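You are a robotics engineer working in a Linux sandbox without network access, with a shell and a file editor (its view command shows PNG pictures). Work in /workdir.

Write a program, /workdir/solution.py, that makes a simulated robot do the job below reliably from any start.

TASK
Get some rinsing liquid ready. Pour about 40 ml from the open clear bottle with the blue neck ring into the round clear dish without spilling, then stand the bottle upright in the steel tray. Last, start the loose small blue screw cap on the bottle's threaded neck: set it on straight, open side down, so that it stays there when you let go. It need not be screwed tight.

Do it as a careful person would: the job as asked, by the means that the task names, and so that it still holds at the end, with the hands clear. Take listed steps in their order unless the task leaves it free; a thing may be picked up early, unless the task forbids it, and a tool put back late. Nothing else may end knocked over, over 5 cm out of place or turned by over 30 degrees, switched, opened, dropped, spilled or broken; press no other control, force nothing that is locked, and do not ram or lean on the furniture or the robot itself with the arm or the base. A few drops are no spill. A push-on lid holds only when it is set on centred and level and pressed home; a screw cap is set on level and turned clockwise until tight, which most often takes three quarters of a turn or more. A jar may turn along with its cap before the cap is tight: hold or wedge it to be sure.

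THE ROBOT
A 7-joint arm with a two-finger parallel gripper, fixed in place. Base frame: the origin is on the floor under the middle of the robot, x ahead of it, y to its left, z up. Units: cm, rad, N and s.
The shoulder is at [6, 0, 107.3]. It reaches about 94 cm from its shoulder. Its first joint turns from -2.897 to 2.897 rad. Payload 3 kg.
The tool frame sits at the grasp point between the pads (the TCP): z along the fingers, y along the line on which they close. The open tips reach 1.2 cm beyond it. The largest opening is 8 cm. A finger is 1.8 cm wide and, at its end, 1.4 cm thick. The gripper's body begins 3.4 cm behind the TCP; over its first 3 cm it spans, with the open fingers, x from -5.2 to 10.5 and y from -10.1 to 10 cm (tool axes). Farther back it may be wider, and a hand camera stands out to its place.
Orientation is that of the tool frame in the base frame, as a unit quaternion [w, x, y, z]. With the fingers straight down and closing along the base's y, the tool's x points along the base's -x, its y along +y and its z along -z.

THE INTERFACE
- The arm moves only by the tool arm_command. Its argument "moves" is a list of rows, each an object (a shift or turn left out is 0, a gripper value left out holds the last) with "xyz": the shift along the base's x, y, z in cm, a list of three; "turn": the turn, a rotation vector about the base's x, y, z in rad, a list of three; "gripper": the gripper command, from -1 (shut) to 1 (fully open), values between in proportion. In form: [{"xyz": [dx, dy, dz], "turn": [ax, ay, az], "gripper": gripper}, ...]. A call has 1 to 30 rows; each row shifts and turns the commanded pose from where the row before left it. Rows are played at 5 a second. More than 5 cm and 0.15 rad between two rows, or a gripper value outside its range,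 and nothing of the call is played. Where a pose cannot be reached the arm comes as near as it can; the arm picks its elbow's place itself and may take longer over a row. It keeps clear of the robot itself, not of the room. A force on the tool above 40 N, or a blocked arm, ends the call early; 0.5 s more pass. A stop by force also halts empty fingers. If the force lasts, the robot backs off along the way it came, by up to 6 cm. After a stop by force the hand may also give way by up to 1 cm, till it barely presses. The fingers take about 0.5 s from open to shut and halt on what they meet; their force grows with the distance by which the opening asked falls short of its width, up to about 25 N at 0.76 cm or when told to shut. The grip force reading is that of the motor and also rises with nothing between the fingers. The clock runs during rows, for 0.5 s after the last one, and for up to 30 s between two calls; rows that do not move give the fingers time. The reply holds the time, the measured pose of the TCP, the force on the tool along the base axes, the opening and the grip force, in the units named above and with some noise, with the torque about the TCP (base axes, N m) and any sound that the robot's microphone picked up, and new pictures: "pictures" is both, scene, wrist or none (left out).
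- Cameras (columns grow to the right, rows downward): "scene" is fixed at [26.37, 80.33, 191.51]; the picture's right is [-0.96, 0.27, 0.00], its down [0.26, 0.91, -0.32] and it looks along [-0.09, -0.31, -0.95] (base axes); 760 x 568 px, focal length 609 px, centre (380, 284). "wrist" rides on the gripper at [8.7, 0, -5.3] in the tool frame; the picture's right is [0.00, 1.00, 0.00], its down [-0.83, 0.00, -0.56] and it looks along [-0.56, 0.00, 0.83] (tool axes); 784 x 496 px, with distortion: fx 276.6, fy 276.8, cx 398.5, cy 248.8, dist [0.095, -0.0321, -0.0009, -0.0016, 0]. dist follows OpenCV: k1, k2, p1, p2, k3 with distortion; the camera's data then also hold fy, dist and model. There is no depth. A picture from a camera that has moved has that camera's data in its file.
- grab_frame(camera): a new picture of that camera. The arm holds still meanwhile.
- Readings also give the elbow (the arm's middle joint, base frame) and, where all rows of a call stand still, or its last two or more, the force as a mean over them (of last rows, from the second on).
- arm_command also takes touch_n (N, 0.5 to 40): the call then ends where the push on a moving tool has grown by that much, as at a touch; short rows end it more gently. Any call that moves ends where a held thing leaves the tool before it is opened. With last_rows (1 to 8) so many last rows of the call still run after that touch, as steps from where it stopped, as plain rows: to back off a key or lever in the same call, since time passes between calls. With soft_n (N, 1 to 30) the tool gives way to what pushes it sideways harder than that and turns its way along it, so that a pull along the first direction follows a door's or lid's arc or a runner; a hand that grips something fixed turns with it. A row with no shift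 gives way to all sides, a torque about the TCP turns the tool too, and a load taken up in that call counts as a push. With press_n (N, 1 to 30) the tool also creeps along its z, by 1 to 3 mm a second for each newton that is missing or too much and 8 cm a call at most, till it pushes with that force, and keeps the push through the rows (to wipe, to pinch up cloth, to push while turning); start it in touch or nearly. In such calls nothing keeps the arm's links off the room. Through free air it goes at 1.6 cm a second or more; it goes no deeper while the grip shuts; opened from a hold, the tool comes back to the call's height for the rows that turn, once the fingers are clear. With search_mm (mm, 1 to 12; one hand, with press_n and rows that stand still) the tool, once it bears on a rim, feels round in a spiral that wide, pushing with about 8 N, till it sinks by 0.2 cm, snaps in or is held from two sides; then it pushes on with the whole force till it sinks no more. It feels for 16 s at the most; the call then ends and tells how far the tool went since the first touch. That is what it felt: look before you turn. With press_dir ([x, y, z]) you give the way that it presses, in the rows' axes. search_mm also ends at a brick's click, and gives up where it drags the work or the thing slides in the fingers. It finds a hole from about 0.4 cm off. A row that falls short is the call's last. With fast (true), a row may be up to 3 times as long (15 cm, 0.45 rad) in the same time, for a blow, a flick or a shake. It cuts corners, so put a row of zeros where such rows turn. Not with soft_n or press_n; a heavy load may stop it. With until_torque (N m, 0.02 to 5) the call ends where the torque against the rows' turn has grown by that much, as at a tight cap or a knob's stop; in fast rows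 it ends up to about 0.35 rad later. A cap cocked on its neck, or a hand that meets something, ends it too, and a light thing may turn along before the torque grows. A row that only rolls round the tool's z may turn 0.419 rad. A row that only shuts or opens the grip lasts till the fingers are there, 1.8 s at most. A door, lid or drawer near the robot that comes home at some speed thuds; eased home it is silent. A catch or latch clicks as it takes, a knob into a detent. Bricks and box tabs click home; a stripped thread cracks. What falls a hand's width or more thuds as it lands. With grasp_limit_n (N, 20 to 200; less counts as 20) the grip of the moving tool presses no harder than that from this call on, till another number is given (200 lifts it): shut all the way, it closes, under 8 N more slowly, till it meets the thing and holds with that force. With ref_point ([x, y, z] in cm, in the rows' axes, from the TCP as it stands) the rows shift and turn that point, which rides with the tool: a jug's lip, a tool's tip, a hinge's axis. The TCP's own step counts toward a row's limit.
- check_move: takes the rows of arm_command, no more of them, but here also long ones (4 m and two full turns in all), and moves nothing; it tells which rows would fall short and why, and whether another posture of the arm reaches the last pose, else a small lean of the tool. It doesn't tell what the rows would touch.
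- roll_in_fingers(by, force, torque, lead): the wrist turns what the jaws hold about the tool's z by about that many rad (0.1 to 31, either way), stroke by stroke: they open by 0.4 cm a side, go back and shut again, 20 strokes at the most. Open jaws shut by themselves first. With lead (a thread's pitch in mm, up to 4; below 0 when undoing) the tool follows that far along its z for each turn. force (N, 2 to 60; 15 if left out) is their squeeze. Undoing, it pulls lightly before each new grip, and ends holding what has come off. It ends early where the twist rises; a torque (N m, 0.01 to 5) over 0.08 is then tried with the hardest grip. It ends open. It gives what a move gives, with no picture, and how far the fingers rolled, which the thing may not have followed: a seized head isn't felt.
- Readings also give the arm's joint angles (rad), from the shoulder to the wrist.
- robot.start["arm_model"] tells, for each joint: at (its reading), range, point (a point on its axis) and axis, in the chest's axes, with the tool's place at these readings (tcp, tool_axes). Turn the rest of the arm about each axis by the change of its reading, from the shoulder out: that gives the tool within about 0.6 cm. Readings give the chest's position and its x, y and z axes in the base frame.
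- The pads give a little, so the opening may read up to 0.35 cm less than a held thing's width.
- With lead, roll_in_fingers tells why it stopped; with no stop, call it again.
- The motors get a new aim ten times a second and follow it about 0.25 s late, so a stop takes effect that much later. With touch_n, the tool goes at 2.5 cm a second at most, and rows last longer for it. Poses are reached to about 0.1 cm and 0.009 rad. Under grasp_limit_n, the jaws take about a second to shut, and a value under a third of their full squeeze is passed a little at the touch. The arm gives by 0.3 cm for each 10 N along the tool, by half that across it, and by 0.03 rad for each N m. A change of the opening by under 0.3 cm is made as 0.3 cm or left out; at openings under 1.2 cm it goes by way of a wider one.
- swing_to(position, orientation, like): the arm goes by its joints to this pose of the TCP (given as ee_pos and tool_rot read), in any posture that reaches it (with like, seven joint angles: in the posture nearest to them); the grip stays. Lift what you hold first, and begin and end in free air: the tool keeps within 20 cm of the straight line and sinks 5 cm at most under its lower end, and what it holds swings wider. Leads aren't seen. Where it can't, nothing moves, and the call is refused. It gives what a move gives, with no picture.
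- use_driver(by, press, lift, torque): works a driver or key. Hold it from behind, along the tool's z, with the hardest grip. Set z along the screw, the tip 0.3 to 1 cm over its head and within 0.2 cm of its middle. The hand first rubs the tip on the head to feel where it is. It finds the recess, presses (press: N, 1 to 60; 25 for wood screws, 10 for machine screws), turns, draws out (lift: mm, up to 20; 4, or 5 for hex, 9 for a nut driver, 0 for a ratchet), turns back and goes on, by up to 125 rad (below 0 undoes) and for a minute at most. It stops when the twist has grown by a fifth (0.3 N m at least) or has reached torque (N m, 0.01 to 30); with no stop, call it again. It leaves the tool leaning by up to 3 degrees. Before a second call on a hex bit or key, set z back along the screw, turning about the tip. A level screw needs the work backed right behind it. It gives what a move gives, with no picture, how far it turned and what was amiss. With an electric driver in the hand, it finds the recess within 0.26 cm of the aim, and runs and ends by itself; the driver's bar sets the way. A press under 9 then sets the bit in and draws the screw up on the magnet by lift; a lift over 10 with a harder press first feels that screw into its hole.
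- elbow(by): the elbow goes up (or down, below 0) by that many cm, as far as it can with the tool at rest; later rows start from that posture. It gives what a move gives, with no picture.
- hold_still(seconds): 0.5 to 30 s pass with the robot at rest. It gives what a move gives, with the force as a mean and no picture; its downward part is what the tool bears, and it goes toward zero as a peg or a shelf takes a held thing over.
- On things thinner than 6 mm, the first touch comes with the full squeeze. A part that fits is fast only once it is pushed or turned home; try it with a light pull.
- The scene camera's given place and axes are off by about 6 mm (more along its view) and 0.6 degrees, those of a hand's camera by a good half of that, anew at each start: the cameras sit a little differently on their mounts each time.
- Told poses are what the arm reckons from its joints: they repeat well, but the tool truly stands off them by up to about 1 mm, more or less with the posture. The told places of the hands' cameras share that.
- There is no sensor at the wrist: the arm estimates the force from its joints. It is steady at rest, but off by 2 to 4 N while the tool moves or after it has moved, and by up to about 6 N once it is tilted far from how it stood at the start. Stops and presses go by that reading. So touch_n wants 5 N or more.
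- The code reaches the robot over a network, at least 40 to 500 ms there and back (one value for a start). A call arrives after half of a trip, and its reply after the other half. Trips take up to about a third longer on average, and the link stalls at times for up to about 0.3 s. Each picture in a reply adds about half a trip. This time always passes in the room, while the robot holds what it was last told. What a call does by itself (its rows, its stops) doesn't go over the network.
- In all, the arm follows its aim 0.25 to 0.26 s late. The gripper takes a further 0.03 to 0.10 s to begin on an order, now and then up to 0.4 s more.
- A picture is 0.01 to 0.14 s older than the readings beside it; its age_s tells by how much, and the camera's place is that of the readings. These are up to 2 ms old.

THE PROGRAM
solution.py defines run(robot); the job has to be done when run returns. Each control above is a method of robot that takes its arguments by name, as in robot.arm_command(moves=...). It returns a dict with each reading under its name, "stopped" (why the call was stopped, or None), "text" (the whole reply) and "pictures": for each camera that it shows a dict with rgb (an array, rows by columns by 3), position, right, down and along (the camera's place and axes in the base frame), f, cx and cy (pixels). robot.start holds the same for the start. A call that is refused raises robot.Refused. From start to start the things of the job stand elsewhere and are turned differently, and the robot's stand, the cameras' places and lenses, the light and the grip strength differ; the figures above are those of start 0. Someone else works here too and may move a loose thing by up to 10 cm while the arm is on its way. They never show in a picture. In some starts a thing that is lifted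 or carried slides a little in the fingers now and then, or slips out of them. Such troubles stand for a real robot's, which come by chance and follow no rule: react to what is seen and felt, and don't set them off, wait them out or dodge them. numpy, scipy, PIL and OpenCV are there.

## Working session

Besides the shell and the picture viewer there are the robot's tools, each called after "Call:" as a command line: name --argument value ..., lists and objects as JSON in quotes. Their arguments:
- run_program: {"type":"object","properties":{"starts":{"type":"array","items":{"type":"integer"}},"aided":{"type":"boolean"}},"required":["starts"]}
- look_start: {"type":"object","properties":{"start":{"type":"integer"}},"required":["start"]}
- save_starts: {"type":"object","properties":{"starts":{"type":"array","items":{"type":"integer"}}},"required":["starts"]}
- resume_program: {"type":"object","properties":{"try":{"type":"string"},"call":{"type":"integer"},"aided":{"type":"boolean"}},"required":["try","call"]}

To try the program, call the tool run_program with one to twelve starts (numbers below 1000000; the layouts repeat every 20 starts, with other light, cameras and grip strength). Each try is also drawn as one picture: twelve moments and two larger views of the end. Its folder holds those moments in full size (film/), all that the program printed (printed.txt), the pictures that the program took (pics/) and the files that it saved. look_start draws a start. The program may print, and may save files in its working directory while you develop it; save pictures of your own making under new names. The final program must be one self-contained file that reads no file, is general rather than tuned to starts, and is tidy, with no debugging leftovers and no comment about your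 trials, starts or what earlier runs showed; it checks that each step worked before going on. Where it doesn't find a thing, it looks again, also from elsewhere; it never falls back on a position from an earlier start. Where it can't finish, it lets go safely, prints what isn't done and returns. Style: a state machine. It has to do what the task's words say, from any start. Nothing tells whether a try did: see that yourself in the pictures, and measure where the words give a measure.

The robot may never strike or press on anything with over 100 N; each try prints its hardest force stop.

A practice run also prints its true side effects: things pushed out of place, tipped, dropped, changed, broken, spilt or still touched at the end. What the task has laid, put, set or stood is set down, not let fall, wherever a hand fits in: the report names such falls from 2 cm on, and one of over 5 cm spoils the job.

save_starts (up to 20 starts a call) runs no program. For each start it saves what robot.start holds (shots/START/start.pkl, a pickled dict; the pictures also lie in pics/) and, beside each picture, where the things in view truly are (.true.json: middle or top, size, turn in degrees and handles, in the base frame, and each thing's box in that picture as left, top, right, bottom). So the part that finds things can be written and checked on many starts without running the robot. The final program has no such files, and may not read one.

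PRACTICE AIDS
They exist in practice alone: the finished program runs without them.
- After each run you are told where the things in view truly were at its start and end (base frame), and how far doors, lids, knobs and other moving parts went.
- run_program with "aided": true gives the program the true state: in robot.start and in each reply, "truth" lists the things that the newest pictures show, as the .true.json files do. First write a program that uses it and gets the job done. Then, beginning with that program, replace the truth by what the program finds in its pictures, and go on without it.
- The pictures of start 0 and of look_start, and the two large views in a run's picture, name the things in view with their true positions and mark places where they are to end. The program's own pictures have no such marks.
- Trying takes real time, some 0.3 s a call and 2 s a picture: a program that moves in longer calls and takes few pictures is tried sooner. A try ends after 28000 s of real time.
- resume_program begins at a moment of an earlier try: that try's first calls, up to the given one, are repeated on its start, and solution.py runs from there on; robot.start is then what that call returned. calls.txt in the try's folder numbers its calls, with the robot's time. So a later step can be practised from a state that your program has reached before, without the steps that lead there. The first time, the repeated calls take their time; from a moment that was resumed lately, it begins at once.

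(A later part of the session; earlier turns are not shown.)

Call:
run_program --starts '[21,22,23,25,26,27,28,29,30,31,32,33]' --aided true

```text
start 21: the program ran to its end; ended at 183 s after 115 calls; force stops 0; side effects: none; picture: runs/027_start21/film.png
truly, at the start (base frame, cm): alcohol bottle middle [43.9, 50.8, 93.4], turned -153.0 degrees; rinsing dish middle [55.6, 60.9, 88.0], turned -102.0 degrees; steel parts tray top [12.3, 65.2, 86.3], turned 14.0 degrees; lid middle [12.0, 55.0, 86.8], turned 0.0 degrees
truly, at the end (base frame, cm): alcohol bottle middle [13.7, 65.7, 93.8], turned -138.0 degrees; rinsing dish middle [55.6, 60.9, 88.0], turned -102.0 degrees; lid middle [13.7, 65.7, 101.0], turned -52.0 degrees; steel parts tray middle [12.3, 65.2, 87.1], turned 16.0 degrees; green circuit board middle [10.0, 76.0, 86.7], turned 5.0 degrees; wire splice middle [23.0, 75.5, 86.3], turned -5.0 degrees; marker pen middle [-5.5, 73.5, 86.9], turned 4.0 degrees; blue circuit board middle [10.0, 87.0, 86.7], turned 12.0 degrees; aluminium work block middle [-5.0, 81.0, 87.0], turned 20.0 degrees; red circuit board middle [21.0, 90.0, 86.7], turned -8.0 degrees; precision screwdriver middle [-1.7, 88.5, 86.8], turned -66.0 degrees; precision screwdriver middle [38.5, 82.1, 86.8], turned -104.0 degrees; cell charger button middle [12.8, 97.5, 88.2], slid to -0.0 (shut 0.0, open 0.2); insulating tape middle [33.0, 92.0, 86.9], turned 0.0 degrees
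truly, parts that move: cell tester button slides from 0 (shut) to 2 (open) mm: -0 at the start, -0 to -0 on the way, -0 at the end; hot air gun switch turns from -12 (shut) to 12 (open) degrees: -12 at the start, -12 to -12 on the way, -12 at the end; alcohol spray bottle trigger turns from 0 (shut) to 20 (open) degrees: -0 at the start, -0 to -0 on the way, -0 at the end; cell charger button slides from 0 (shut) to 2 (open) mm: -0 at the start, -0 to -0 on the way, -0 at the end
DOSE tilt 85.06 from 7.28 got 5.62 bias -0.33
DOSE tilt 85.30 from 5.62 got 5.48 bias -0.40
STANDING poured 37.4
try [0. 0.] [ 0.036  0.034 -0.015] [-0.2, -1.9, 11.8]
try [0.15 0.  ] [-0.099  0.005 -0.565] [1.0, -0.4, 2.1]
cap on neck [ 0.067  0.178 -0.13 ]
done: start the cap on the neck

start 22: the program ran to its end; ended at 161 s after 124 calls; force stops 0; side effects: none; picture: runs/027_start22/film.png
truly, at the start (base frame, cm): alcohol bottle middle [21.5, 57.6, 93.4], turned -85.0 degrees; rinsing dish middle [35.3, 57.3, 88.0], turned 81.0 degrees; steel parts tray top [14.6, 69.9, 86.3], turned 15.0 degrees; lid middle [7.0, 60.0, 86.8], turned 0.0 degrees
truly, at the end (base frame, cm): alcohol bottle middle [14.6, 70.0, 93.8], turned -97.0 degrees; rinsing dish middle [35.3, 57.3, 88.0], turned 81.0 degrees; lid middle [14.6, 70.0, 101.0], turned -58.0 degrees; steel parts tray middle [14.6, 69.9, 87.1], turned 17.0 degrees; wire splice middle [18.0, 80.5, 86.3], turned -5.0 degrees; green circuit board middle [5.0, 81.0, 86.7], turned 5.0 degrees; precision screwdriver middle [33.5, 87.1, 86.8], turned -104.0 degrees; blue circuit board middle [5.0, 92.0, 86.7], turned 12.0 degrees; red circuit board middle [16.0, 95.0, 86.7], turned -8.0 degrees;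 marker pen middle [-10.5, 78.5, 86.9], turned 4.0 degrees; aluminium work block middle [-10.0, 86.0, 87.0], turned 20.0 degrees; insulating tape middle [28.0, 97.0, 86.9], turned 0.0 degrees; cell charger button middle [7.8, 102.5, 88.2], slid to -0.0 (shut 0.0, open 0.2); precision screwdriver middle [-6.7, 93.5, 86.8], turned -66.0 degrees
truly, parts that move: cell tester button slides from 0 (shut) to 2 (open) mm: -0 at the start, -0 to -0 on the way, -0 at the end; hot air gun switch turns from -12 (shut) to 12 (open) degrees: -12 at the start, -12 to -12 on the way, -12 at the end; cell charger button slides from 0 (shut) to 2 (open) mm: -0 at the start, -0 to -0 on the way, -0 at the end
DOSE tilt 84.73 from 7.28 got 5.88 bias -0.07
DOSE tilt 85.53 from 5.88 got 5.68 bias 0.29
DOSE tilt 85.98 from 5.68 got 5.24 bias -0.26
STANDING poured 43.3
try [0. 0.] [ 0.009  0.01  -0.583] [0.4, 1.0, 2.0]
cap on neck [-0.102  0.187 -0.122]
done: start the cap on the neck

start 23: the program ran to its end; ended at 271 s after 202 calls; force stops 0; side effects: none; picture: runs/027_start23/film.png
truly, at the start (base frame, cm): alcohol bottle middle [65.5, 18.9, 93.4], turned 174.0 degrees; rinsing dish middle [74.7, 8.6, 88.0], turned -79.0 degrees; steel parts tray top [32.2, 42.9, 86.3], turned -34.0 degrees; lid middle [47.4, 30.4, 86.8], turned -45.0 degrees; steel parts tray middle [32.2, 42.9, 87.1], turned -32.0 degrees
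truly, at the end (base frame, cm): alcohol bottle middle [32.2, 43.1, 93.8], turned -147.0 degrees; rinsing dish middle [74.7, 8.6, 88.0], turned -78.0 degrees; lid middle [32.2, 43.1, 101.0], turned -105.0 degrees; steel parts tray middle [32.2, 43.0, 87.1], turned -32.0 degrees; marker pen middle [48.1, 55.9, 86.9], turned -41.0 degrees; aluminium work block middle [53.7, 60.8, 87.0], turned -25.0 degrees; green circuit board middle [60.8, 46.7, 86.7], turned -40.0 degrees
truly, parts that move: cell charger button slides from 0 (shut) to 2 (open) mm: -0 at the start, -0 to -0 on the way, -0 at the end; cell tester button slides from 0 (shut) to 2 (open) mm: -0 at the start, -0 to -0 on the way, -0 at the end; carton lid turns from 0 (shut) to 120 (open) degrees: -0 at the start, -0 to -0 on the way, -0 at the end
DOSE tilt 85.07 from 7.24 got 5.68 bias -0.18
DOSE tilt 85.74 from 5.68 got 5.46 bias -0.01
STANDING poured 37.0
try [0. 0.] [ 0.067  0.072 -0.065] [0.1, -0.7, 8.9]
try [0.15 0.  ] [ 0.014  0.058 -0.016] [-0.9, 0.0, 9.6]
try [-0.15  0.  ] [0.049 0.031 0.005] [0.6, -1.0, 8.4]
try [0.   0.15] [0.062 0.069 0.005] [-0.3, -1.6, 10.1]
try [ 0.   -0.15] [ 0.065  0.082 -0.005] [-0.4, -0.5, 9.2]
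try [0.3 0. ] [ 0.061  0.077 -0.006] [0.6, -0.8, 10.5]
try [-0.3  0. ] [0.043 0.045 0.015] [-0.5, -0.7, 11.6]
try [0.15 0.15] [0.065 0.146 0.004] [-0.8, -1.6, 8.5]
try [-0.15 -0.15] [ 0.077  0.12  -0.015] [0.5, -1.3, 11.8]
try [ 0.15 -0.15] [0.057 0.043 0.014] [0.9, 0.0, 8.4]
try [-0.15  0.15] [ 0.041  0.011 -0.015] [0.4, -1.4, 10.5]
trouble: the cap does not go onto the neck
try [0. 0.] [ 0.094 -0.057 -0.48 ] [1.5, 0.7, -1.0]
cap on neck [-0.023  0.149 -0.133]
done: start the cap on the neck

start 25: the program ran to its end; ended at 165 s after 116 calls; force stops 0; side effects: none; picture: runs/027_start25/film.png
truly, at the start (base frame, cm): alcohol bottle middle [24.2, 73.8, 93.4], turned 51.0 degrees; rinsing dish middle [52.5, 67.3, 88.0], turned 122.0 degrees; steel parts tray top [1.3, 65.0, 86.3], turned -66.0 degrees; lid middle [12.0, 60.0, 86.8], turned 0.0 degrees; steel parts tray middle [1.3, 65.0, 87.1], turned -64.0 degrees; marker pen middle [-5.5, 78.5, 86.9], turned 4.0 degrees
truly, at the end (base frame, cm): alcohol bottle middle [1.4, 64.8, 93.8], turned 55.0 degrees; rinsing dish middle [52.5, 67.3, 88.0], turned 122.0 degrees; lid middle [1.4, 64.8, 101.0], turned -54.0 degrees; steel parts tray middle [1.3, 65.0, 87.1], turned -64.0 degrees; marker pen middle [-5.5, 78.5, 86.9], turned 4.0 degrees; green circuit board middle [10.0, 81.0, 86.7], turned 5.0 degrees; aluminium work block middle [-5.0, 86.0, 87.0], turned 20.0 degrees; wire splice middle [23.0, 80.5, 86.3], turned -5.0 degrees; precision screwdriver middle [-1.7, 93.5, 86.8], turned -66.0 degrees; blue circuit board middle [10.0, 92.0, 86.7], turned 12.0 degrees
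truly, parts that move: cell charger button slides from 0 (shut) to 2 (open) mm: -0 at the start, -0 to -0 on the way, -0 at the end; cell tester button slides from 0 (shut) to 2 (open) mm: -0 at the start, -0 to -0 on the way, -0 at the end; hot air gun switch turns from -12 (shut) to 12 (open) degrees: -12 at the start, -12 to -12 on the way, -12 at the end; alcohol spray bottle trigger turns from 0 (shut) to 20 (open) degrees: -0 at the start, -0 to -0 on the way, -0 at the end
DOSE tilt 84.67 from 7.32 got 5.88 bias -0.13
DOSE tilt 85.81 from 5.88 got 5.56 bias 0.29
the bottle has slid by 0.31 cm
STANDING poured 39.1
the cap has slid by 0.29 cm
try [0. 0.] [-0.015  0.003 -0.542] [-1.0, -0.1, 0.6]
cap on neck [-0.038  0.033 -0.091]
done: start the cap on the neck

start 26: the program ran to its end; ended at 169 s after 114 calls; force stops 0; side effects: none; picture: runs/027_start26/film.png
truly, at the start (base frame, cm): alcohol bottle middle [57.9, 26.2, 93.4], turned -42.0 degrees; rinsing dish middle [83.7, 14.1, 88.0], turned -137.0 degrees; steel parts tray top [39.5, 52.5, 86.3], turned 132.0 degrees; lid middle [47.4, 37.5, 86.8], turned -45.0 degrees
truly, at the end (base frame, cm): alcohol bottle middle [39.4, 52.5, 93.8], turned -21.0 degrees; rinsing dish middle [83.7, 14.1, 88.0], turned -137.0 degrees; lid middle [39.4, 52.5, 101.0], turned -96.0 degrees; steel parts tray middle [39.5, 52.5, 87.1], turned 134.0 degrees; marker pen middle [48.1, 62.9, 86.9], turned -41.0 degrees; aluminium work block middle [53.7, 67.9, 87.0], turned -25.0 degrees; green circuit board middle [60.8, 53.7, 86.7], turned -40.0 degrees; precision screwdriver middle [61.4, 70.9, 86.8], turned -111.0 degrees; blue circuit board middle [68.6, 61.5, 86.7], turned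 -33.0 degrees; solder wire dispenser middle [47.3, 81.9, 86.7], turned 45.0 degrees; wire splice middle [69.7, 44.2, 86.3], turned -50.0 degrees
truly, parts that move: cell tester button slides from 0 (shut) to 2 (open) mm: -0 at the start, -0 to -0 on the way, -0 at the end; hot air gun switch turns from -12 (shut) to 12 (open) degrees: -12 at the start, -12 to -12 on the way, -12 at the end; alcohol spray bottle trigger turns from 0 (shut) to 20 (open) degrees: -0 at the start, -0 to -0 on the way, -0 at the end; cell charger button slides from 0 (shut) to 2 (open) mm: -0 at the start, -0 to -0 on the way, -0 at the end
DOSE tilt 84.75 from 7.28 got 5.74 bias -0.36
DOSE tilt 85.67 from 5.74 got 5.32 bias -0.38
STANDING poured 40.4
try [0. 0.] [ 0.027  0.025 -0.509] [0.5, -0.3, 0.1]
cap on neck [ 0.042  0.056 -0.072]
done: start the cap on the neck

start 27: the program ran to its end; ended at 258 s after 198 calls; force stops 0; side effects: none; picture: runs/027_start27/film.png
truly, at the start (base frame, cm): alcohol bottle middle [25.2, 53.6, 93.4], turned -16.0 degrees; rinsing dish middle [30.8, 70.3, 88.0], turned -22.0 degrees; steel parts tray top [12.1, 70.8, 86.3], turned -9.0 degrees; lid middle [12.0, 60.0, 86.8], turned 0.0 degrees; steel parts tray middle [12.1, 70.8, 87.1], turned -7.0 degrees; wire splice middle [23.0, 80.5, 86.3], turned -5.0 degrees
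truly, at the end (base frame, cm): alcohol bottle middle [10.6, 71.0, 93.8], turned -1.0 degrees; rinsing dish middle [30.8, 70.3, 88.0], turned -21.0 degrees; lid middle [10.6, 71.0, 101.0], turned -50.0 degrees; steel parts tray middle [12.1, 70.8, 87.1], turned -7.0 degrees; green circuit board middle [10.0, 81.0, 86.7], turned 5.0 degrees; wire splice middle [23.0, 80.5, 86.3], turned -5.0 degrees; marker pen middle [-5.5, 78.5, 86.9], turned 4.0 degrees; aluminium work block middle [-5.0, 86.0, 87.0], turned 20.0 degrees; blue circuit board middle [10.0, 92.0, 86.7], turned 12.0 degrees; precision screwdriver middle [-1.7, 93.5, 86.8], turned -66.0 degrees; red circuit board middle [21.0, 95.0, 86.7], turned -8.0 degrees; cell charger button middle [12.8, 102.5, 88.2], slid to -0.0 (shut 0.0, open 0.2); precision screwdriver middle [38.5, 87.1, 86.8], turned -104.0 degrees
truly, parts that move: cell tester button slides from 0 (shut) to 2 (open) mm: -0 at the start, -0 to -0 on the way, -0 at the end; cell charger button slides from 0 (shut) to 2 (open) mm: -0 at the start, -0 to -0 on the way, -0 at the end
DOSE tilt 84.96 from 7.24 got 5.70 bias -0.24
DOSE tilt 85.65 from 5.70 got 5.36 bias -0.31
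STANDING poured 39.1
try [0. 0.] [-0.012  0.088 -0.11 ] [-0.5, -0.4, 10.4]
try [0.15 0.  ] [ 0.005  0.076 -0.09 ] [-1.1, 0.3, 8.8]
try [-0.15  0.  ] [ 0.03   0.063 -0.09 ] [-0.2, 1.1, 7.0]
try [0.   0.15] [-0.028  0.11  -0.08 ] [-1.1, -0.3, 9.2]
try [ 0.   -0.15] [ 0.034  0.022 -0.08 ] [-0.6, 1.2, 8.1]
try [0.3 0. ] [-0.024  0.089 -0.09 ] [-1.1, 0.1, 10.5]
try [-0.3  0. ] [ 0.07   0.053 -0.09 ] [-0.4, 0.5, 10.0]
try [0.15 0.15] [ 0.002 -0.013 -0.08 ] [-0.1, 0.1, 8.5]
try [-0.15 -0.15] [ 0.064  0.085 -0.1  ] [-1.2, -0.8, 8.3]
try [ 0.15 -0.15] [-0.057  0.069 -0.11 ] [-0.6, 0.5, 7.7]
try [-0.15  0.15] [-0.005  0.048 -0.08 ] [-0.9, 1.7, 9.8]
trouble: the cap does not go onto the neck
try [0. 0.] [ 0.033  0.04  -0.514] [-0.3, 0.0, 1.5]
cap on neck [ 0.01   0.166 -0.081]
done: start the cap on the neck

start 28: the program ran to its end; ended at 1182 s after 801 calls; force stops 0; side effects: none; picture: runs/027_start28/film.png
truly, at the start (base frame, cm): alcohol bottle middle [27.9, 57.2, 93.4], turned -96.0 degrees; rinsing dish middle [51.7, 50.9, 88.0], turned -178.0 degrees; steel parts tray top [8.8, 58.2, 86.3], turned -94.0 degrees; lid middle [17.0, 55.0, 86.8], turned 0.0 degrees; steel parts tray middle [8.8, 58.2, 87.1], turned -92.0 degrees
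truly, at the end (base frame, cm): alcohol bottle middle [26.9, 57.4, 93.4], turned -104.0 degrees; rinsing dish middle [51.7, 50.9, 88.0], turned -178.0 degrees; lid middle [17.0, 55.0, 86.8], turned 0.0 degrees; steel parts tray middle [8.8, 58.2, 87.1], turned -92.0 degrees; green circuit board middle [15.0, 76.0, 86.7], turned 5.0 degrees; wire splice middle [28.0, 75.5, 86.3], turned -5.0 degrees; marker pen middle [-0.5, 73.5, 86.9], turned 4.0 degrees; aluminium work block middle [0.0, 81.0, 87.0], turned 20.0 degrees; blue circuit board middle [15.0, 87.0, 86.7], turned 12.0 degrees; precision screwdriver middle [43.5, 82.1, 86.8], turned -104.0 degrees; red circuit board middle [26.0, 90.0, 86.7], turned -8.0 degrees; precision screwdriver middle [3.3, 88.5, 86.8], turned -66.0 degrees
truly, parts that move: cell tester button slides from 0 (shut) to 2 (open) mm: -0 at the start, -0 to -0 on the way, -0 at the end; cell charger button slides from 0 (shut) to 2 (open) mm: -0 at the start, -0 to -0 on the way, -0 at the end
trouble: the dish is not under the lip
STANDING poured 0.4
trouble: the dish is not under the lip
STANDING poured -0.4
trouble: the dish is not under the lip
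STANDING poured 0.0
trouble: the dish is not under the lip
STANDING poured 0.0
trouble: the dish is not under the lip
STANDING poured -0.4
trouble: the dish is not under the lip
STANDING poured -0.4
trouble: the dish is not under the lip
STANDING poured -0.4
trouble: the dish is not under the lip
STANDING poured 0.0
trouble: the dish is not under the lip
STANDING poured -0.4
trouble: the dish is not under the lip
STANDING poured -0.4
trouble: the dish is not under the lip
STANDING poured -0.4
trouble: the dish is not under the lip
STANDING poured -0.4
trouble: the dish is not under the lip
STANDING poured 0.0
trouble: the dish is not under the lip
STANDING poured -0.4
trouble: the dish is not under the lip
STANDING poured 0.0
trouble: the dish is not under the lip
STANDING poured 0.0
trouble: the dish is not under the lip
STANDING poured -0.4
trouble: the dish is not under the lip
STANDING poured -0.4
trouble: the dish is not under the lip
STANDING poured -0.4
trouble: the dish is not under the lip
STANDING poured -0.4
1182 s: give_up
NOT done: pour 40 ml into the dish
NOT done: stand the bottle in the tray
NOT done: start the cap on the neck

start 29: the program ran to its end; ended at 246 s after 149 calls; force stops 0; side effects: none; picture: runs/027_start29/film.png
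truly, at the start (base frame, cm): alcohol bottle middle [78.6, 15.2, 93.4], turned -151.0 degrees; rinsing dish middle [64.3, 24.9, 88.0], turned 144.0 degrees; steel parts tray top [41.0, 54.3, 86.3], turned 29.0 degrees; lid middle [47.4, 37.5, 86.8], turned -45.0 degrees
truly, at the end (base frame, cm): alcohol bottle middle [40.7, 54.4, 93.8], turned -130.0 degrees; rinsing dish middle [64.3, 24.9, 88.0], turned 144.0 degrees; lid middle [40.7, 54.4, 101.0], turned -97.0 degrees; steel parts tray middle [41.0, 54.3, 87.1], turned 31.0 degrees; marker pen middle [48.1, 62.9, 86.9], turned -41.0 degrees; aluminium work block middle [53.7, 67.9, 87.0], turned -25.0 degrees; green circuit board middle [60.8, 53.7, 86.7], turned -40.0 degrees; precision screwdriver middle [61.4, 70.9, 86.8], turned -111.0 degrees; blue circuit board middle [68.6, 61.5, 86.7], turned -33.0 degrees; solder wire dispenser middle [47.3, 81.9, 86.7], turned 45.0 degrees; wire splice middle [69.7, 44.2, 86.3], turned -50.0 degrees
truly, parts that move: cell charger button slides from 0 (shut) to 2 (open) mm: -0 at the start, -0 to -0 on the way, -0 at the end; cell tester button slides from 0 (shut) to 2 (open) mm: -0 at the start, -0 to -0 on the way, -0 at the end
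the bottle has slid by 0.25 cm
STANDING poured 32.7
DOSE tilt 85.20 from 5.80 got 5.52 bias -0.41
STANDING poured 39.1
the cap has slid by 0.08 cm
try [0. 0.] [-0.008 -0.002 -0.536] [0.4, 0.8, 0.3]
cap on neck [-0.248  0.158 -0.061]
done: start the cap on the neck

start 30: the program ran to its end; ended at 154 s after 124 calls; force stops 0; side effects: none; picture: runs/027_start30/film.png
truly, at the start (base frame, cm): alcohol bottle middle [29.3, 48.3, 93.4], turned -49.0 degrees; rinsing dish middle [54.2, 61.2, 88.0], turned -45.0 degrees; steel parts tray top [4.0, 61.5, 86.3], turned -20.0 degrees; lid middle [17.0, 55.0, 86.8], turned 0.0 degrees
truly, at the end (base frame, cm): alcohol bottle middle [3.0, 62.1, 93.8], turned -6.0 degrees; rinsing dish middle [54.2, 61.2, 88.0], turned -45.0 degrees; lid middle [3.0, 62.1, 101.0], turned -53.0 degrees; steel parts tray middle [4.0, 61.5, 87.1], turned -19.0 degrees; marker pen middle [-0.5, 73.5, 86.9], turned 4.0 degrees; aluminium work block middle [0.0, 81.0, 87.0], turned 20.0 degrees; green circuit board middle [15.0, 76.0, 86.7], turned 5.0 degrees; precision screwdriver middle [3.3, 88.5, 86.8], turned -66.0 degrees; blue circuit board middle [15.0, 87.0, 86.7], turned 12.0 degrees; wire splice middle [28.0, 75.5, 86.3], turned -5.0 degrees; solder wire dispenser middle [-14.5, 86.4, 86.7], turned 90.0 degrees
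truly, parts that move: cell tester button slides from 0 (shut) to 2 (open) mm: -0 at the start, -0 to -0 on the way, -0 at the end; hot air gun switch turns from -12 (shut) to 12 (open) degrees: -12 at the start, -12 to -12 on the way, -12 at the end; cell charger button slides from 0 (shut) to 2 (open) mm: -0 at the start, -0 to -0 on the way, -0 at the end
DOSE tilt 85.05 from 7.28 got 5.80 bias 0.07
DOSE tilt 85.98 from 5.80 got 5.36 bias 0.01
STANDING poured 39.9
try [0. 0.] [-0.016  0.14   0.001] [-0.2, -1.3, 11.1]
try [0.15 0.  ] [ 0.02   0.082 -0.559] [-1.2, 0.9, 0.0]
cap on neck [ 0.039  0.171 -0.063]
done: start the cap on the neck

start 31: the program ran to its end; ended at 192 s after 111 calls; force stops 0; side effects: none; picture: runs/027_start31/film.png
truly, at the start (base frame, cm): alcohol bottle middle [41.9, 58.7, 93.4], turned -101.0 degrees; rinsing dish middle [25.3, 61.0, 88.0], turned 20.0 degrees; steel parts tray top [0.5, 69.2, 86.3], turned -88.0 degrees; lid middle [12.0, 65.0, 86.8], turned 0.0 degrees; steel parts tray middle [0.5, 69.2, 87.1], turned -86.0 degrees
truly, at the end (base frame, cm): alcohol bottle middle [0.6, 69.2, 93.8], turned -43.0 degrees; rinsing dish middle [25.3, 61.0, 88.0], turned 20.0 degrees; lid middle [0.6, 69.2, 101.0], turned -58.0 degrees; steel parts tray middle [0.5, 69.2, 87.1], turned -86.0 degrees; marker pen middle [-5.5, 83.5, 86.9], turned 4.0 degrees; green circuit board middle [10.0, 86.0, 86.7], turned 5.0 degrees; aluminium work block middle [-5.0, 91.0, 87.0], turned 20.0 degrees; wire splice middle [23.0, 85.5, 86.3], turned -5.0 degrees; precision screwdriver middle [-1.7, 98.5, 86.8], turned -66.0 degrees; blue circuit board middle [10.0, 97.0, 86.7], turned 12.0 degrees
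truly, parts that move: cell tester button slides from 0 (shut) to 2 (open) mm: -0 at the start, -0 to -0 on the way, -0 at the end; cell charger button slides from 0 (shut) to 2 (open) mm: -0 at the start, -0 to -0 on the way, -0 at the end
DOSE tilt 84.60 from 7.30 got 5.94 bias -0.06
DOSE tilt 85.94 from 5.94 got 5.38 bias 0.02
STANDING poured 42.5
try [0. 0.] [-0.006 -0.006 -0.601] [1.7, 1.2, 1.7]
cap on neck [-0.129  0.165 -0.056]
done: start the cap on the neck

start 32: the program ran to its end; ended at 152 s after 121 calls; force stops 0; side effects: none; picture: runs/027_start32/film.png
truly, at the start (base frame, cm): alcohol bottle middle [26.6, 71.1, 93.4], turned -6.0 degrees; rinsing dish middle [60.7, 64.5, 88.0], turned -99.0 degrees; steel parts tray top [1.3, 67.6, 86.3], turned -28.0 degrees; lid middle [12.0, 60.0, 86.8], turned 0.0 degrees
truly, at the end (base frame, cm): alcohol bottle middle [1.3, 67.5, 93.8], turned 20.0 degrees; rinsing dish middle [60.7, 64.5, 88.0], turned -99.0 degrees; lid middle [1.3, 67.5, 101.0], turned -57.0 degrees; steel parts tray middle [1.3, 67.6, 87.1], turned -26.0 degrees; marker pen middle [-5.5, 78.5, 86.9], turned 4.0 degrees; green circuit board middle [10.0, 81.0, 86.7], turned 5.0 degrees; aluminium work block middle [-5.0, 86.0, 87.0], turned 20.0 degrees; precision screwdriver middle [-1.7, 93.5, 86.8], turned -66.0 degrees; wire splice middle [23.0, 80.5, 86.3], turned -5.0 degrees; blue circuit board middle [10.0, 92.0, 86.7], turned 12.0 degrees; solder wire dispenser middle [-19.5, 91.4, 86.7], turned 90.0 degrees
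truly, parts that move: cell charger button slides from 0 (shut) to 2 (open) mm: -0 at the start, -0 to -0 on the way, -0 at the end; cell tester button slides from 0 (shut) to 2 (open) mm: -0 at the start, -0 to -0 on the way, -0 at the end; alcohol spray bottle trigger turns from 0 (shut) to 20 (open) degrees: -0 at the start, -0 to -0 on the way, -0 at the end
DOSE tilt 84.61 from 7.32 got 5.90 bias -0.14
DOSE tilt 85.62 from 5.90 got 5.40 bias -0.26
STANDING poured 40.4
try [0. 0.] [ 0.027 -0.021 -0.532] [-1.6, 1.1, 0.4]
cap on neck [-0.063  0.121 -0.119]
done: start the cap on the neck

start 33: the program ran to its end; ended at 162 s after 113 calls; force stops 0; side effects: none; picture: runs/027_start33/film.png
truly, at the start (base frame, cm): alcohol bottle middle [22.5, 60.0, 93.4], turned 178.0 degrees; rinsing dish middle [52.2, 62.0, 88.0], turned -134.0 degrees; steel parts tray top [9.3, 66.8, 86.3], turned -4.0 degrees; lid middle [7.0, 55.0, 86.8], turned 0.0 degrees
truly, at the end (base frame, cm): alcohol bottle middle [9.4, 66.7, 93.8], turned -161.0 degrees; rinsing dish middle [52.2, 62.0, 88.0], turned -134.0 degrees; lid middle [9.4, 66.7, 101.0], turned -54.0 degrees; steel parts tray middle [9.3, 66.8, 87.1], turned -2.0 degrees; green circuit board middle [5.0, 76.0, 86.7], turned 5.0 degrees; wire splice middle [18.0, 75.5, 86.3], turned -5.0 degrees; marker pen middle [-10.5, 73.5, 86.9], turned 4.0 degrees; blue circuit board middle [5.0, 87.0, 86.7], turned 12.0 degrees; aluminium work block middle [-10.0, 81.0, 87.0], turned 20.0 degrees; red circuit board middle [16.0, 90.0, 86.7], turned -8.0 degrees; precision screwdriver middle [33.5, 82.1, 86.8], turned -104.0 degrees; precision screwdriver middle [-6.7, 88.5, 86.8],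 turned -66.0 degrees; cell charger button middle [7.8, 97.5, 88.2], slid to -0.0 (shut 0.0, open 0.2); insulating tape middle [28.0, 92.0, 86.9], turned 0.0 degrees
truly, parts that move: cell charger button slides from 0 (shut) to 2 (open) mm: -0 at the start, -0 to -0 on the way, -0 at the end; cell tester button slides from 0 (shut) to 2 (open) mm: -0 at the start, -0 to -0 on the way, -0 at the end; hot air gun switch turns from -12 (shut) to 12 (open) degrees: -12 at the start, -12 to -12 on the way, -12 at the end; alcohol spray bottle trigger turns from 0 (shut) to 20 (open) degrees: -0 at the start, -0 to -0 on the way, -0 at the end
** MOVED cap (array([ 7. , 55. , 86.8]), 20) -> [ 45.  106.   94.9] call 28 tilt 0
DOSE tilt 84.84 from 7.28 got 5.96 bias 0.22
** MOVED cap (array([ 45. , 106. ,  94.9]), 42) -> [ 7.  55.  86.8] call 44 tilt 0
DOSE tilt 86.22 from 5.96 got 5.20 bias -0.11
STANDING poured 43.7
try [0. 0.] [ 0.016  0.09  -0.63 ] [1.2, -0.4, -0.6]
cap on neck [-0.037  0.106 -0.1  ]
done: start the cap on the neck
```

```bash
cd /workdir/runs; grep -n -m1 -B8 -A3 "not under" 027_start28/full.txt | cut -c1-170; grep "see dish" 027_start28/full.txt | head -20 | cut -c1-120; for s in 23 27; do sed -n '/: view_neck/,/try \[0.15 0. /p' 027_start$s/full.txt | cut -c1-170 | head -60; done
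```

```text
40-    glance tray None
41-    glance cap None
42-32 s: pour
43-    bottle in hand [-8.03  -0.044  0.019] held [-8.059  0.07  -0.009] across 0.000 along -0.008 5.42 30.4 34.1
44-    bottle in hand [-8.026 -0.039  0.014] held [-8.059  0.07  -0.009] across 0.005 along -0.014 5.42 30.3 36.4
45-    bottle in hand [-8.025 -0.037  0.012] held [-8.059  0.07  -0.009] across 0.007 along -0.017 5.42 30.6 38.8
46-    bottle in hand [-8.023 -0.04  -0.007] held [-8.059  0.07  -0.009] across 0.009 along -0.034 5.42 30.0 42.5
47-    see dish [49.823 52.186 86.   ] score 0.36 err [-1.877  1.286  0.   ] 
48:  trouble: the dish is not under the lip
49-46 s: recover
50-    bottle in hand [-8.027 -0.035  0.005] held [-8.059  0.07  -0.009] across 0.010 along -0.021 5.42 30.6 48.5
51-    bottle in hand [-8.021 -0.033  0.002] held [-8.059  0.07  -0.009] across 0.010 along -0.027 5.42 30.5 50.8
    see dish [50.239 51.564 86.   ] score 0.82 err [-1.461  0.664  0.   ] 
    see dish [49.823 52.186 86.   ] score 0.36 err [-1.877  1.286  0.   ] 
    see dish [50.229 51.572 86.051] score 0.82 err [-1.471  0.672  0.051] 
    see dish [49.628 51.98  86.051] score 0.38 err [-2.072  1.08   0.051] 
    see dish [50.231 51.568 86.051] score 0.82 err [-1.469  0.668  0.051] 
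    see dish [49.815 52.21  86.051] score 0.35 err [-1.885  1.31   0.051] 
    see dish [50.231 51.569 86.051] score 0.82 err [-1.469  0.669  0.051] 
    see dish [49.636 51.963 86.051] score 0.32 err [-2.064  1.063  0.051] 
    see dish [50.228 51.57  86.051] score 0.82 err [-1.472  0.67   0.051] 
    see dish [49.613 51.938 86.051] score 0.36 err [-2.087  1.038  0.051] 
    see dish [50.228 51.573 86.051] score 0.82 err [-1.472  0.673  0.051] 
    see dish [49.654 51.967 86.051] score 0.35 err [-2.046  1.067  0.051] 
    see dish [50.225 51.565 86.051] score 0.82 err [-1.475  0.665  0.051] 
    see dish [49.802 52.114 86.051] score 0.35 err [-1.898  1.214  0.051] 
    see dish [50.23  51.57  86.051] score 0.82 err [-1.47   0.67   0.051] 
    see dish [49.82  52.216 86.051] score 0.28 err [-1.88   1.316  0.051] 
    see dish [50.233 51.565 86.051] score 0.82 err [-1.467  0.665  0.051] 
    see dish [49.812 52.123 86.051] score 0.29 err [-1.888  1.223  0.051] 
    see dish [50.228 51.573 86.051] score 0.82 err [-1.472  0.673  0.051] 
    see dish [49.858 52.174 86.051] score 0.26 err [-1.842  1.274  0.051] 
108 s: view_neck
    cap plan [ 0.5   -0.675  1.571]
    see bottle [32.162 42.826 86.48 ] score 1.00 err [ 0.062 -0.074  0.08 ] [-0.071 -0.244  0.038 -0.004 -0.001  0.004]
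    see bottle [32.167 42.848 86.444] score 1.00 err [ 0.067 -0.052  0.044] [-0.073 -0.245  0.037 -0.004 -0.001  0.004]
    see bottle [32.183 42.857 86.42 ] score 1.00 err [ 0.083 -0.043  0.02 ] [-0.075 -0.237  0.046 -0.004 -0.001  0.004]
    see bottle [32.189 42.854 86.424] score 1.00 err [ 0.089 -0.046  0.024] [-0.08  -0.233  0.053 -0.004 -0.001  0.004]
120 s: view_cap
    cap plan [ 0.5   -0.675  1.571]
    see cap [47.344 30.369 86.063] score 0.99 err [-0.056 -0.031  0.063] 
124 s: grasp_cap
    see cap [47.438 30.284 86.063] score 1.00 err [ 0.038 -0.116  0.063] 
    see cap [47.461 30.259 86.063] score 1.00 err [ 0.061 -0.141  0.063] 
    see cap [47.5   30.229 86.063] score 1.00 err [ 0.1   -0.171  0.063] 
    cap in hand [-0.053  0.034  1.597] held [0.069 0.    1.507] across 0.000 along 0.000 2.9 19.7 133.1
133 s: bring_cap
    cap in hand [-0.047  0.016  1.596] held [0.069 0.    1.507] across 0.017 along -0.006 2.9 19.1 139.4
    see bottle [32.197 42.848 86.418] score 1.00 err [ 0.097 -0.052  0.018] [-0.089 -0.237  0.052 -0.004 -0.001  0.004]
139 s: set_cap
    cap in hand [-0.195  0.02   1.706] held [0.069 0.    1.507] across 0.014 along 0.180 2.9 19.6 143.6
    try [0. 0.] [ 0.067  0.072 -0.065] [0.1, -0.7, 8.9]
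    cap in hand [-0.064  0.019  1.592] held [0.069 0.    1.507] across 0.013 along 0.008 2.9 19.6 149.4
    try [0.15 0.  ] [ 0.014  0.058 -0.016] [-0.9, 0.0, 9.6]
221 s: view_neck
    cap plan [ 0.5   -0.675  1.571]
    see bottle [32.295 42.958 86.501] score 1.00 err [ 0.095 -0.042  0.101] [-0.089 -0.237  0.052 -0.004 -0.001  0.004]
    see bottle [32.305 42.963 86.45 ] score 1.00 err [ 0.105 -0.037  0.05 ] [-0.086 -0.231  0.053 -0.003 -0.001  0.004]
    see bottle [32.316 42.972 86.415] score 1.00 err [ 0.116 -0.028  0.015] [-0.089 -0.231  0.054 -0.003 -0.001  0.004]
    see bottle [32.317 42.962 86.42 ] score 1.00 err [ 0.117 -0.038  0.02 ] [-0.093 -0.234  0.052 -0.003 -0.001  0.004]
232 s: view_cap
    cap plan [ 0.5   -0.675  1.571]
    see cap [47.366 30.318 86.063] score 1.00 err [ 0.066 -0.082  0.063] 
236 s: grasp_cap
    see cap [47.414 30.299 86.063] score 1.00 err [ 0.114 -0.101  0.063] 
    see cap [47.434 30.24  86.063] score 1.00 err [ 0.134 -0.16   0.063] 
    see cap [47.475 30.209 86.063] score 0.99 err [ 0.175 -0.191  0.063] 
    cap in hand [-0.032  0.02   1.616] held [0.102 0.    1.507] across 0.000 along 0.000 2.9 19.8 246.0
246 s: bring_cap
    cap in hand [-0.041 -0.007  1.621] held [0.102 0.    1.507] across 0.027 along 0.010 2.9 20.0 253.0
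    see bottle [32.316 42.958 86.423] score 1.00 err [ 0.116 -0.042  0.023] [-0.094 -0.235  0.051 -0.004 -0.001  0.004]
253 s: set_cap
    cap in hand [-0.016 -0.004  1.61 ] held [0.102 0.    1.507] across 0.023 along -0.015 2.9 19.7 257.9
    try [0. 0.] [ 0.094 -0.057 -0.48 ] [1.5, 0.7, -1.0]
    pressed [ 0.086  0.009 -0.91 ] [0.5, -1.2, 5.7]
    turned [ 0.008  0.021 -0.98 ] [0.1, -1.6, 6.4] [0.07, 0.18, 0.21]
269 s: check_cap
    cap on neck [-0.023  0.149 -0.133]
done: pour 40 ml into the dish
done: stand the bottle in the tray
done: start the cap on the neck
99 s: view_neck
    cap plan [ 0.479 -0.886  1.571]
    see bottle [10.486 70.788 86.687] score 1.00 err [-0.014 -0.112  0.287] [ 0.123 -0.226  0.229 -0.006  0.001  0.   ]
    see bottle [10.524 70.836 86.512] score 1.00 err [ 0.024 -0.064  0.112] [ 0.127 -0.211  0.235 -0.005  0.    -0.   ]
    see bottle [10.559 70.866 86.458] score 1.00 err [ 0.059 -0.034  0.058] [ 0.126 -0.198  0.252 -0.005  0.    -0.001]
    see bottle [10.566 70.874 86.454] score 1.00 err [ 0.066 -0.026  0.054] [ 0.126 -0.188  0.263 -0.005  0.    -0.001]
112 s: view_cap
    cap plan [ 0.479 -0.886  1.571]
    see cap [11.97  60.045 86.053] score 0.97 err [-0.03   0.045  0.053] 
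116 s: grasp_cap
    see cap [12.02  60.013 86.053] score 1.00 err [0.02  0.013 0.053] 
    see cap [12.047 59.927 86.053] score 1.00 err [ 0.047 -0.073  0.053] 
    see cap [12.03  59.955 86.053] score 1.00 err [ 0.03  -0.045  0.053] 
    cap in hand [-0.047 -0.002  1.481] held [0.05  0.    1.497] across 0.000 along 0.000 2.89 19.8 124.7
125 s: bring_cap
    cap in hand [-0.095  0.011  1.512] held [0.05  0.    1.497] across 0.013 along 0.058 2.89 19.8 130.9
    see bottle [10.572 70.869 86.453] score 1.00 err [ 0.072 -0.031  0.053] [ 0.12  -0.189  0.265 -0.005  0.    -0.001]
131 s: set_cap
    cap in hand [-0.059  0.003  1.49 ] held [0.05  0.    1.497] across 0.010 along 0.015 2.89 19.8 134.8
    try [0. 0.] [-0.012  0.088 -0.11 ] [-0.5, -0.4, 10.4]
    cap in hand [-0.052  0.028  1.484] held [0.05  0.    1.497] across 0.036 along 0.005 2.89 20.2 140.4
    try [0.15 0.  ] [ 0.005  0.076 -0.09 ] [-1.1, 0.3, 8.8]
209 s: view_neck
    cap plan [ 0.479 -0.886  1.571]
    see bottle [10.558 70.845 86.577] score 1.00 err [-0.042 -0.055  0.177] [ 0.12  -0.189  0.265 -0.005  0.    -0.001]
    see bottle [10.577 70.903 86.453] score 1.00 err [-0.023  0.003  0.053] [ 0.117 -0.185  0.265 -0.004  0.001 -0.   ]
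    see bottle [10.58  70.892 86.449] score 1.00 err [-0.02  -0.008  0.049] [ 0.114 -0.181  0.268 -0.004  0.001 -0.   ]
    see bottle [10.581 70.891 86.449] score 1.00 err [-0.019 -0.009  0.049] [ 0.112 -0.181  0.269 -0.004  0.001 -0.   ]
222 s: view_cap
    cap plan [ 0.479 -0.886  1.571]
    see cap [12.006 60.064 86.053] score 1.00 err [0.006 0.064 0.053] 
225 s: grasp_cap
    see cap [11.98  60.07  86.053] score 1.00 err [-0.02   0.07   0.053] 
    see cap [11.994 60.047 86.053] score 1.00 err [-0.006  0.047  0.053] 
    see cap [12.008 60.01  86.053] score 1.00 err [0.008 0.01  0.053] 
    cap in hand [-0.11   0.011  1.633] held [0.029 0.    1.527] across 0.000 along 0.000 2.89 18.9 234.7
235 s: bring_cap
    cap in hand [-0.083 -0.009  1.614] held [0.029 0.    1.527] across 0.020 along -0.032 2.89 19.0 240.9
    see bottle [10.582 70.895 86.447] score 1.00 err [-0.018 -0.005  0.047] [ 0.113 -0.179  0.27  -0.004  0.001 -0.   ]
241 s: set_cap
    cap in hand [-0.084 -0.003  1.621] held [0.029 0.    1.527] across 0.016 along -0.030 2.89 18.5 244.8
    try [0. 0.] [ 0.033  0.04  -0.514] [-0.3, 0.0, 1.5]
    pressed [ 0.053  0.    -0.934] [0.1, -1.0, 5.9]
    turned [ 0.031  0.044 -0.984] [-0.1, 0.1, 4.5] [-0.11, 0.16, 0.29]
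256 s: check_cap
    cap on neck [ 0.01   0.166 -0.081]
done: pour 40 ml into the dish
done: stand the bottle in the tray
done: start the cap on the neck
```

```bash
cd /workdir/dev; cat mos.py; grep -n "grab_frame" ../runs/027_start28/calls.txt | head -20 | tr '\n' ' '
```

```text
import pickle,sys,cv2,numpy as np
def mosaic(ims,cols,out,labels=None,scale=1):
    ims=[cv2.resize(np.ascontiguousarray(i),None,fx=scale,fy=scale,interpolation=cv2.INTER_CUBIC if scale>1 else cv2.INTER_AREA) for i in ims]
    h=max(i.shape[0] for i in ims); w=max(i.shape[1] for i in ims)
    T=[]
    for k,i in enumerate(ims):
        if i.ndim==2: i=np.dstack([i]*3)
        t=np.zeros((h,w,3),np.uint8); t[:i.shape[0],:i.shape[1]]=i
        if labels: cv2.putText(t,str(labels[k]),(4,16),0,0.55,(255,255,0),2)
        T.append(t)
    while len(T)%cols: T.append(T[0]*0)
    cv2.imwrite(out,np.vstack([np.hstack(T[i:i+cols]) for i in range(0,len(T),cols)])[:,:,::-1])
if __name__=='__main__':
    L=pickle.load(open(f'/workdir/runs/{sys.argv[1]}/log.pkl','rb'))
    idx=[int(x) for x in sys.argv[3].split(',')]
    cols=int(sys.argv[4]); sc=float(sys.argv[5])
    crop=[int(x) for x in sys.argv[6].split(',')] if len(sys.argv)>6 else (0,0,9999,9999)
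    mosaic([L[i]['pictures'][sys.argv[2]]['rgb'][crop[1]:crop[3],crop[0]:crop[2]] for i in idx],cols,'/workdir/pics/v.png',[f"{i} {L[i]['tag']}" for i in idx],sc)
1:1 0.1 s grab_frame 5:5 8.0 s grab_frame 8:8 12.8 s grab_frame 10:10 15.1 s grab_frame 12:12 19.5 s grab_frame 14:14 24.7 s grab_frame 16:16 27.1 s grab_frame 18:18 29.2 s grab_frame 21:21 32.6 s grab_frame 22:22 32.9 s grab_frame 24:24 34.2 s grab_frame 26:26 36.6 s grab_frame 28:28 38.9 s grab_frame 30:30 42.7 s grab_frame 33:33 48.6 s grab_frame 35:35 51.0 s grab_frame 39:39 58.4 s grab_frame 42:42 62.4 s grab_frame 45:45 66.7 s grab_frame 48:48 71.6 s grab_frame 
```

```bash
cd /workdir/dev; python3 mos.py 027_start28 wrist 8,10,12,14,28,30 3 0.8
```

```text
(no output)
```

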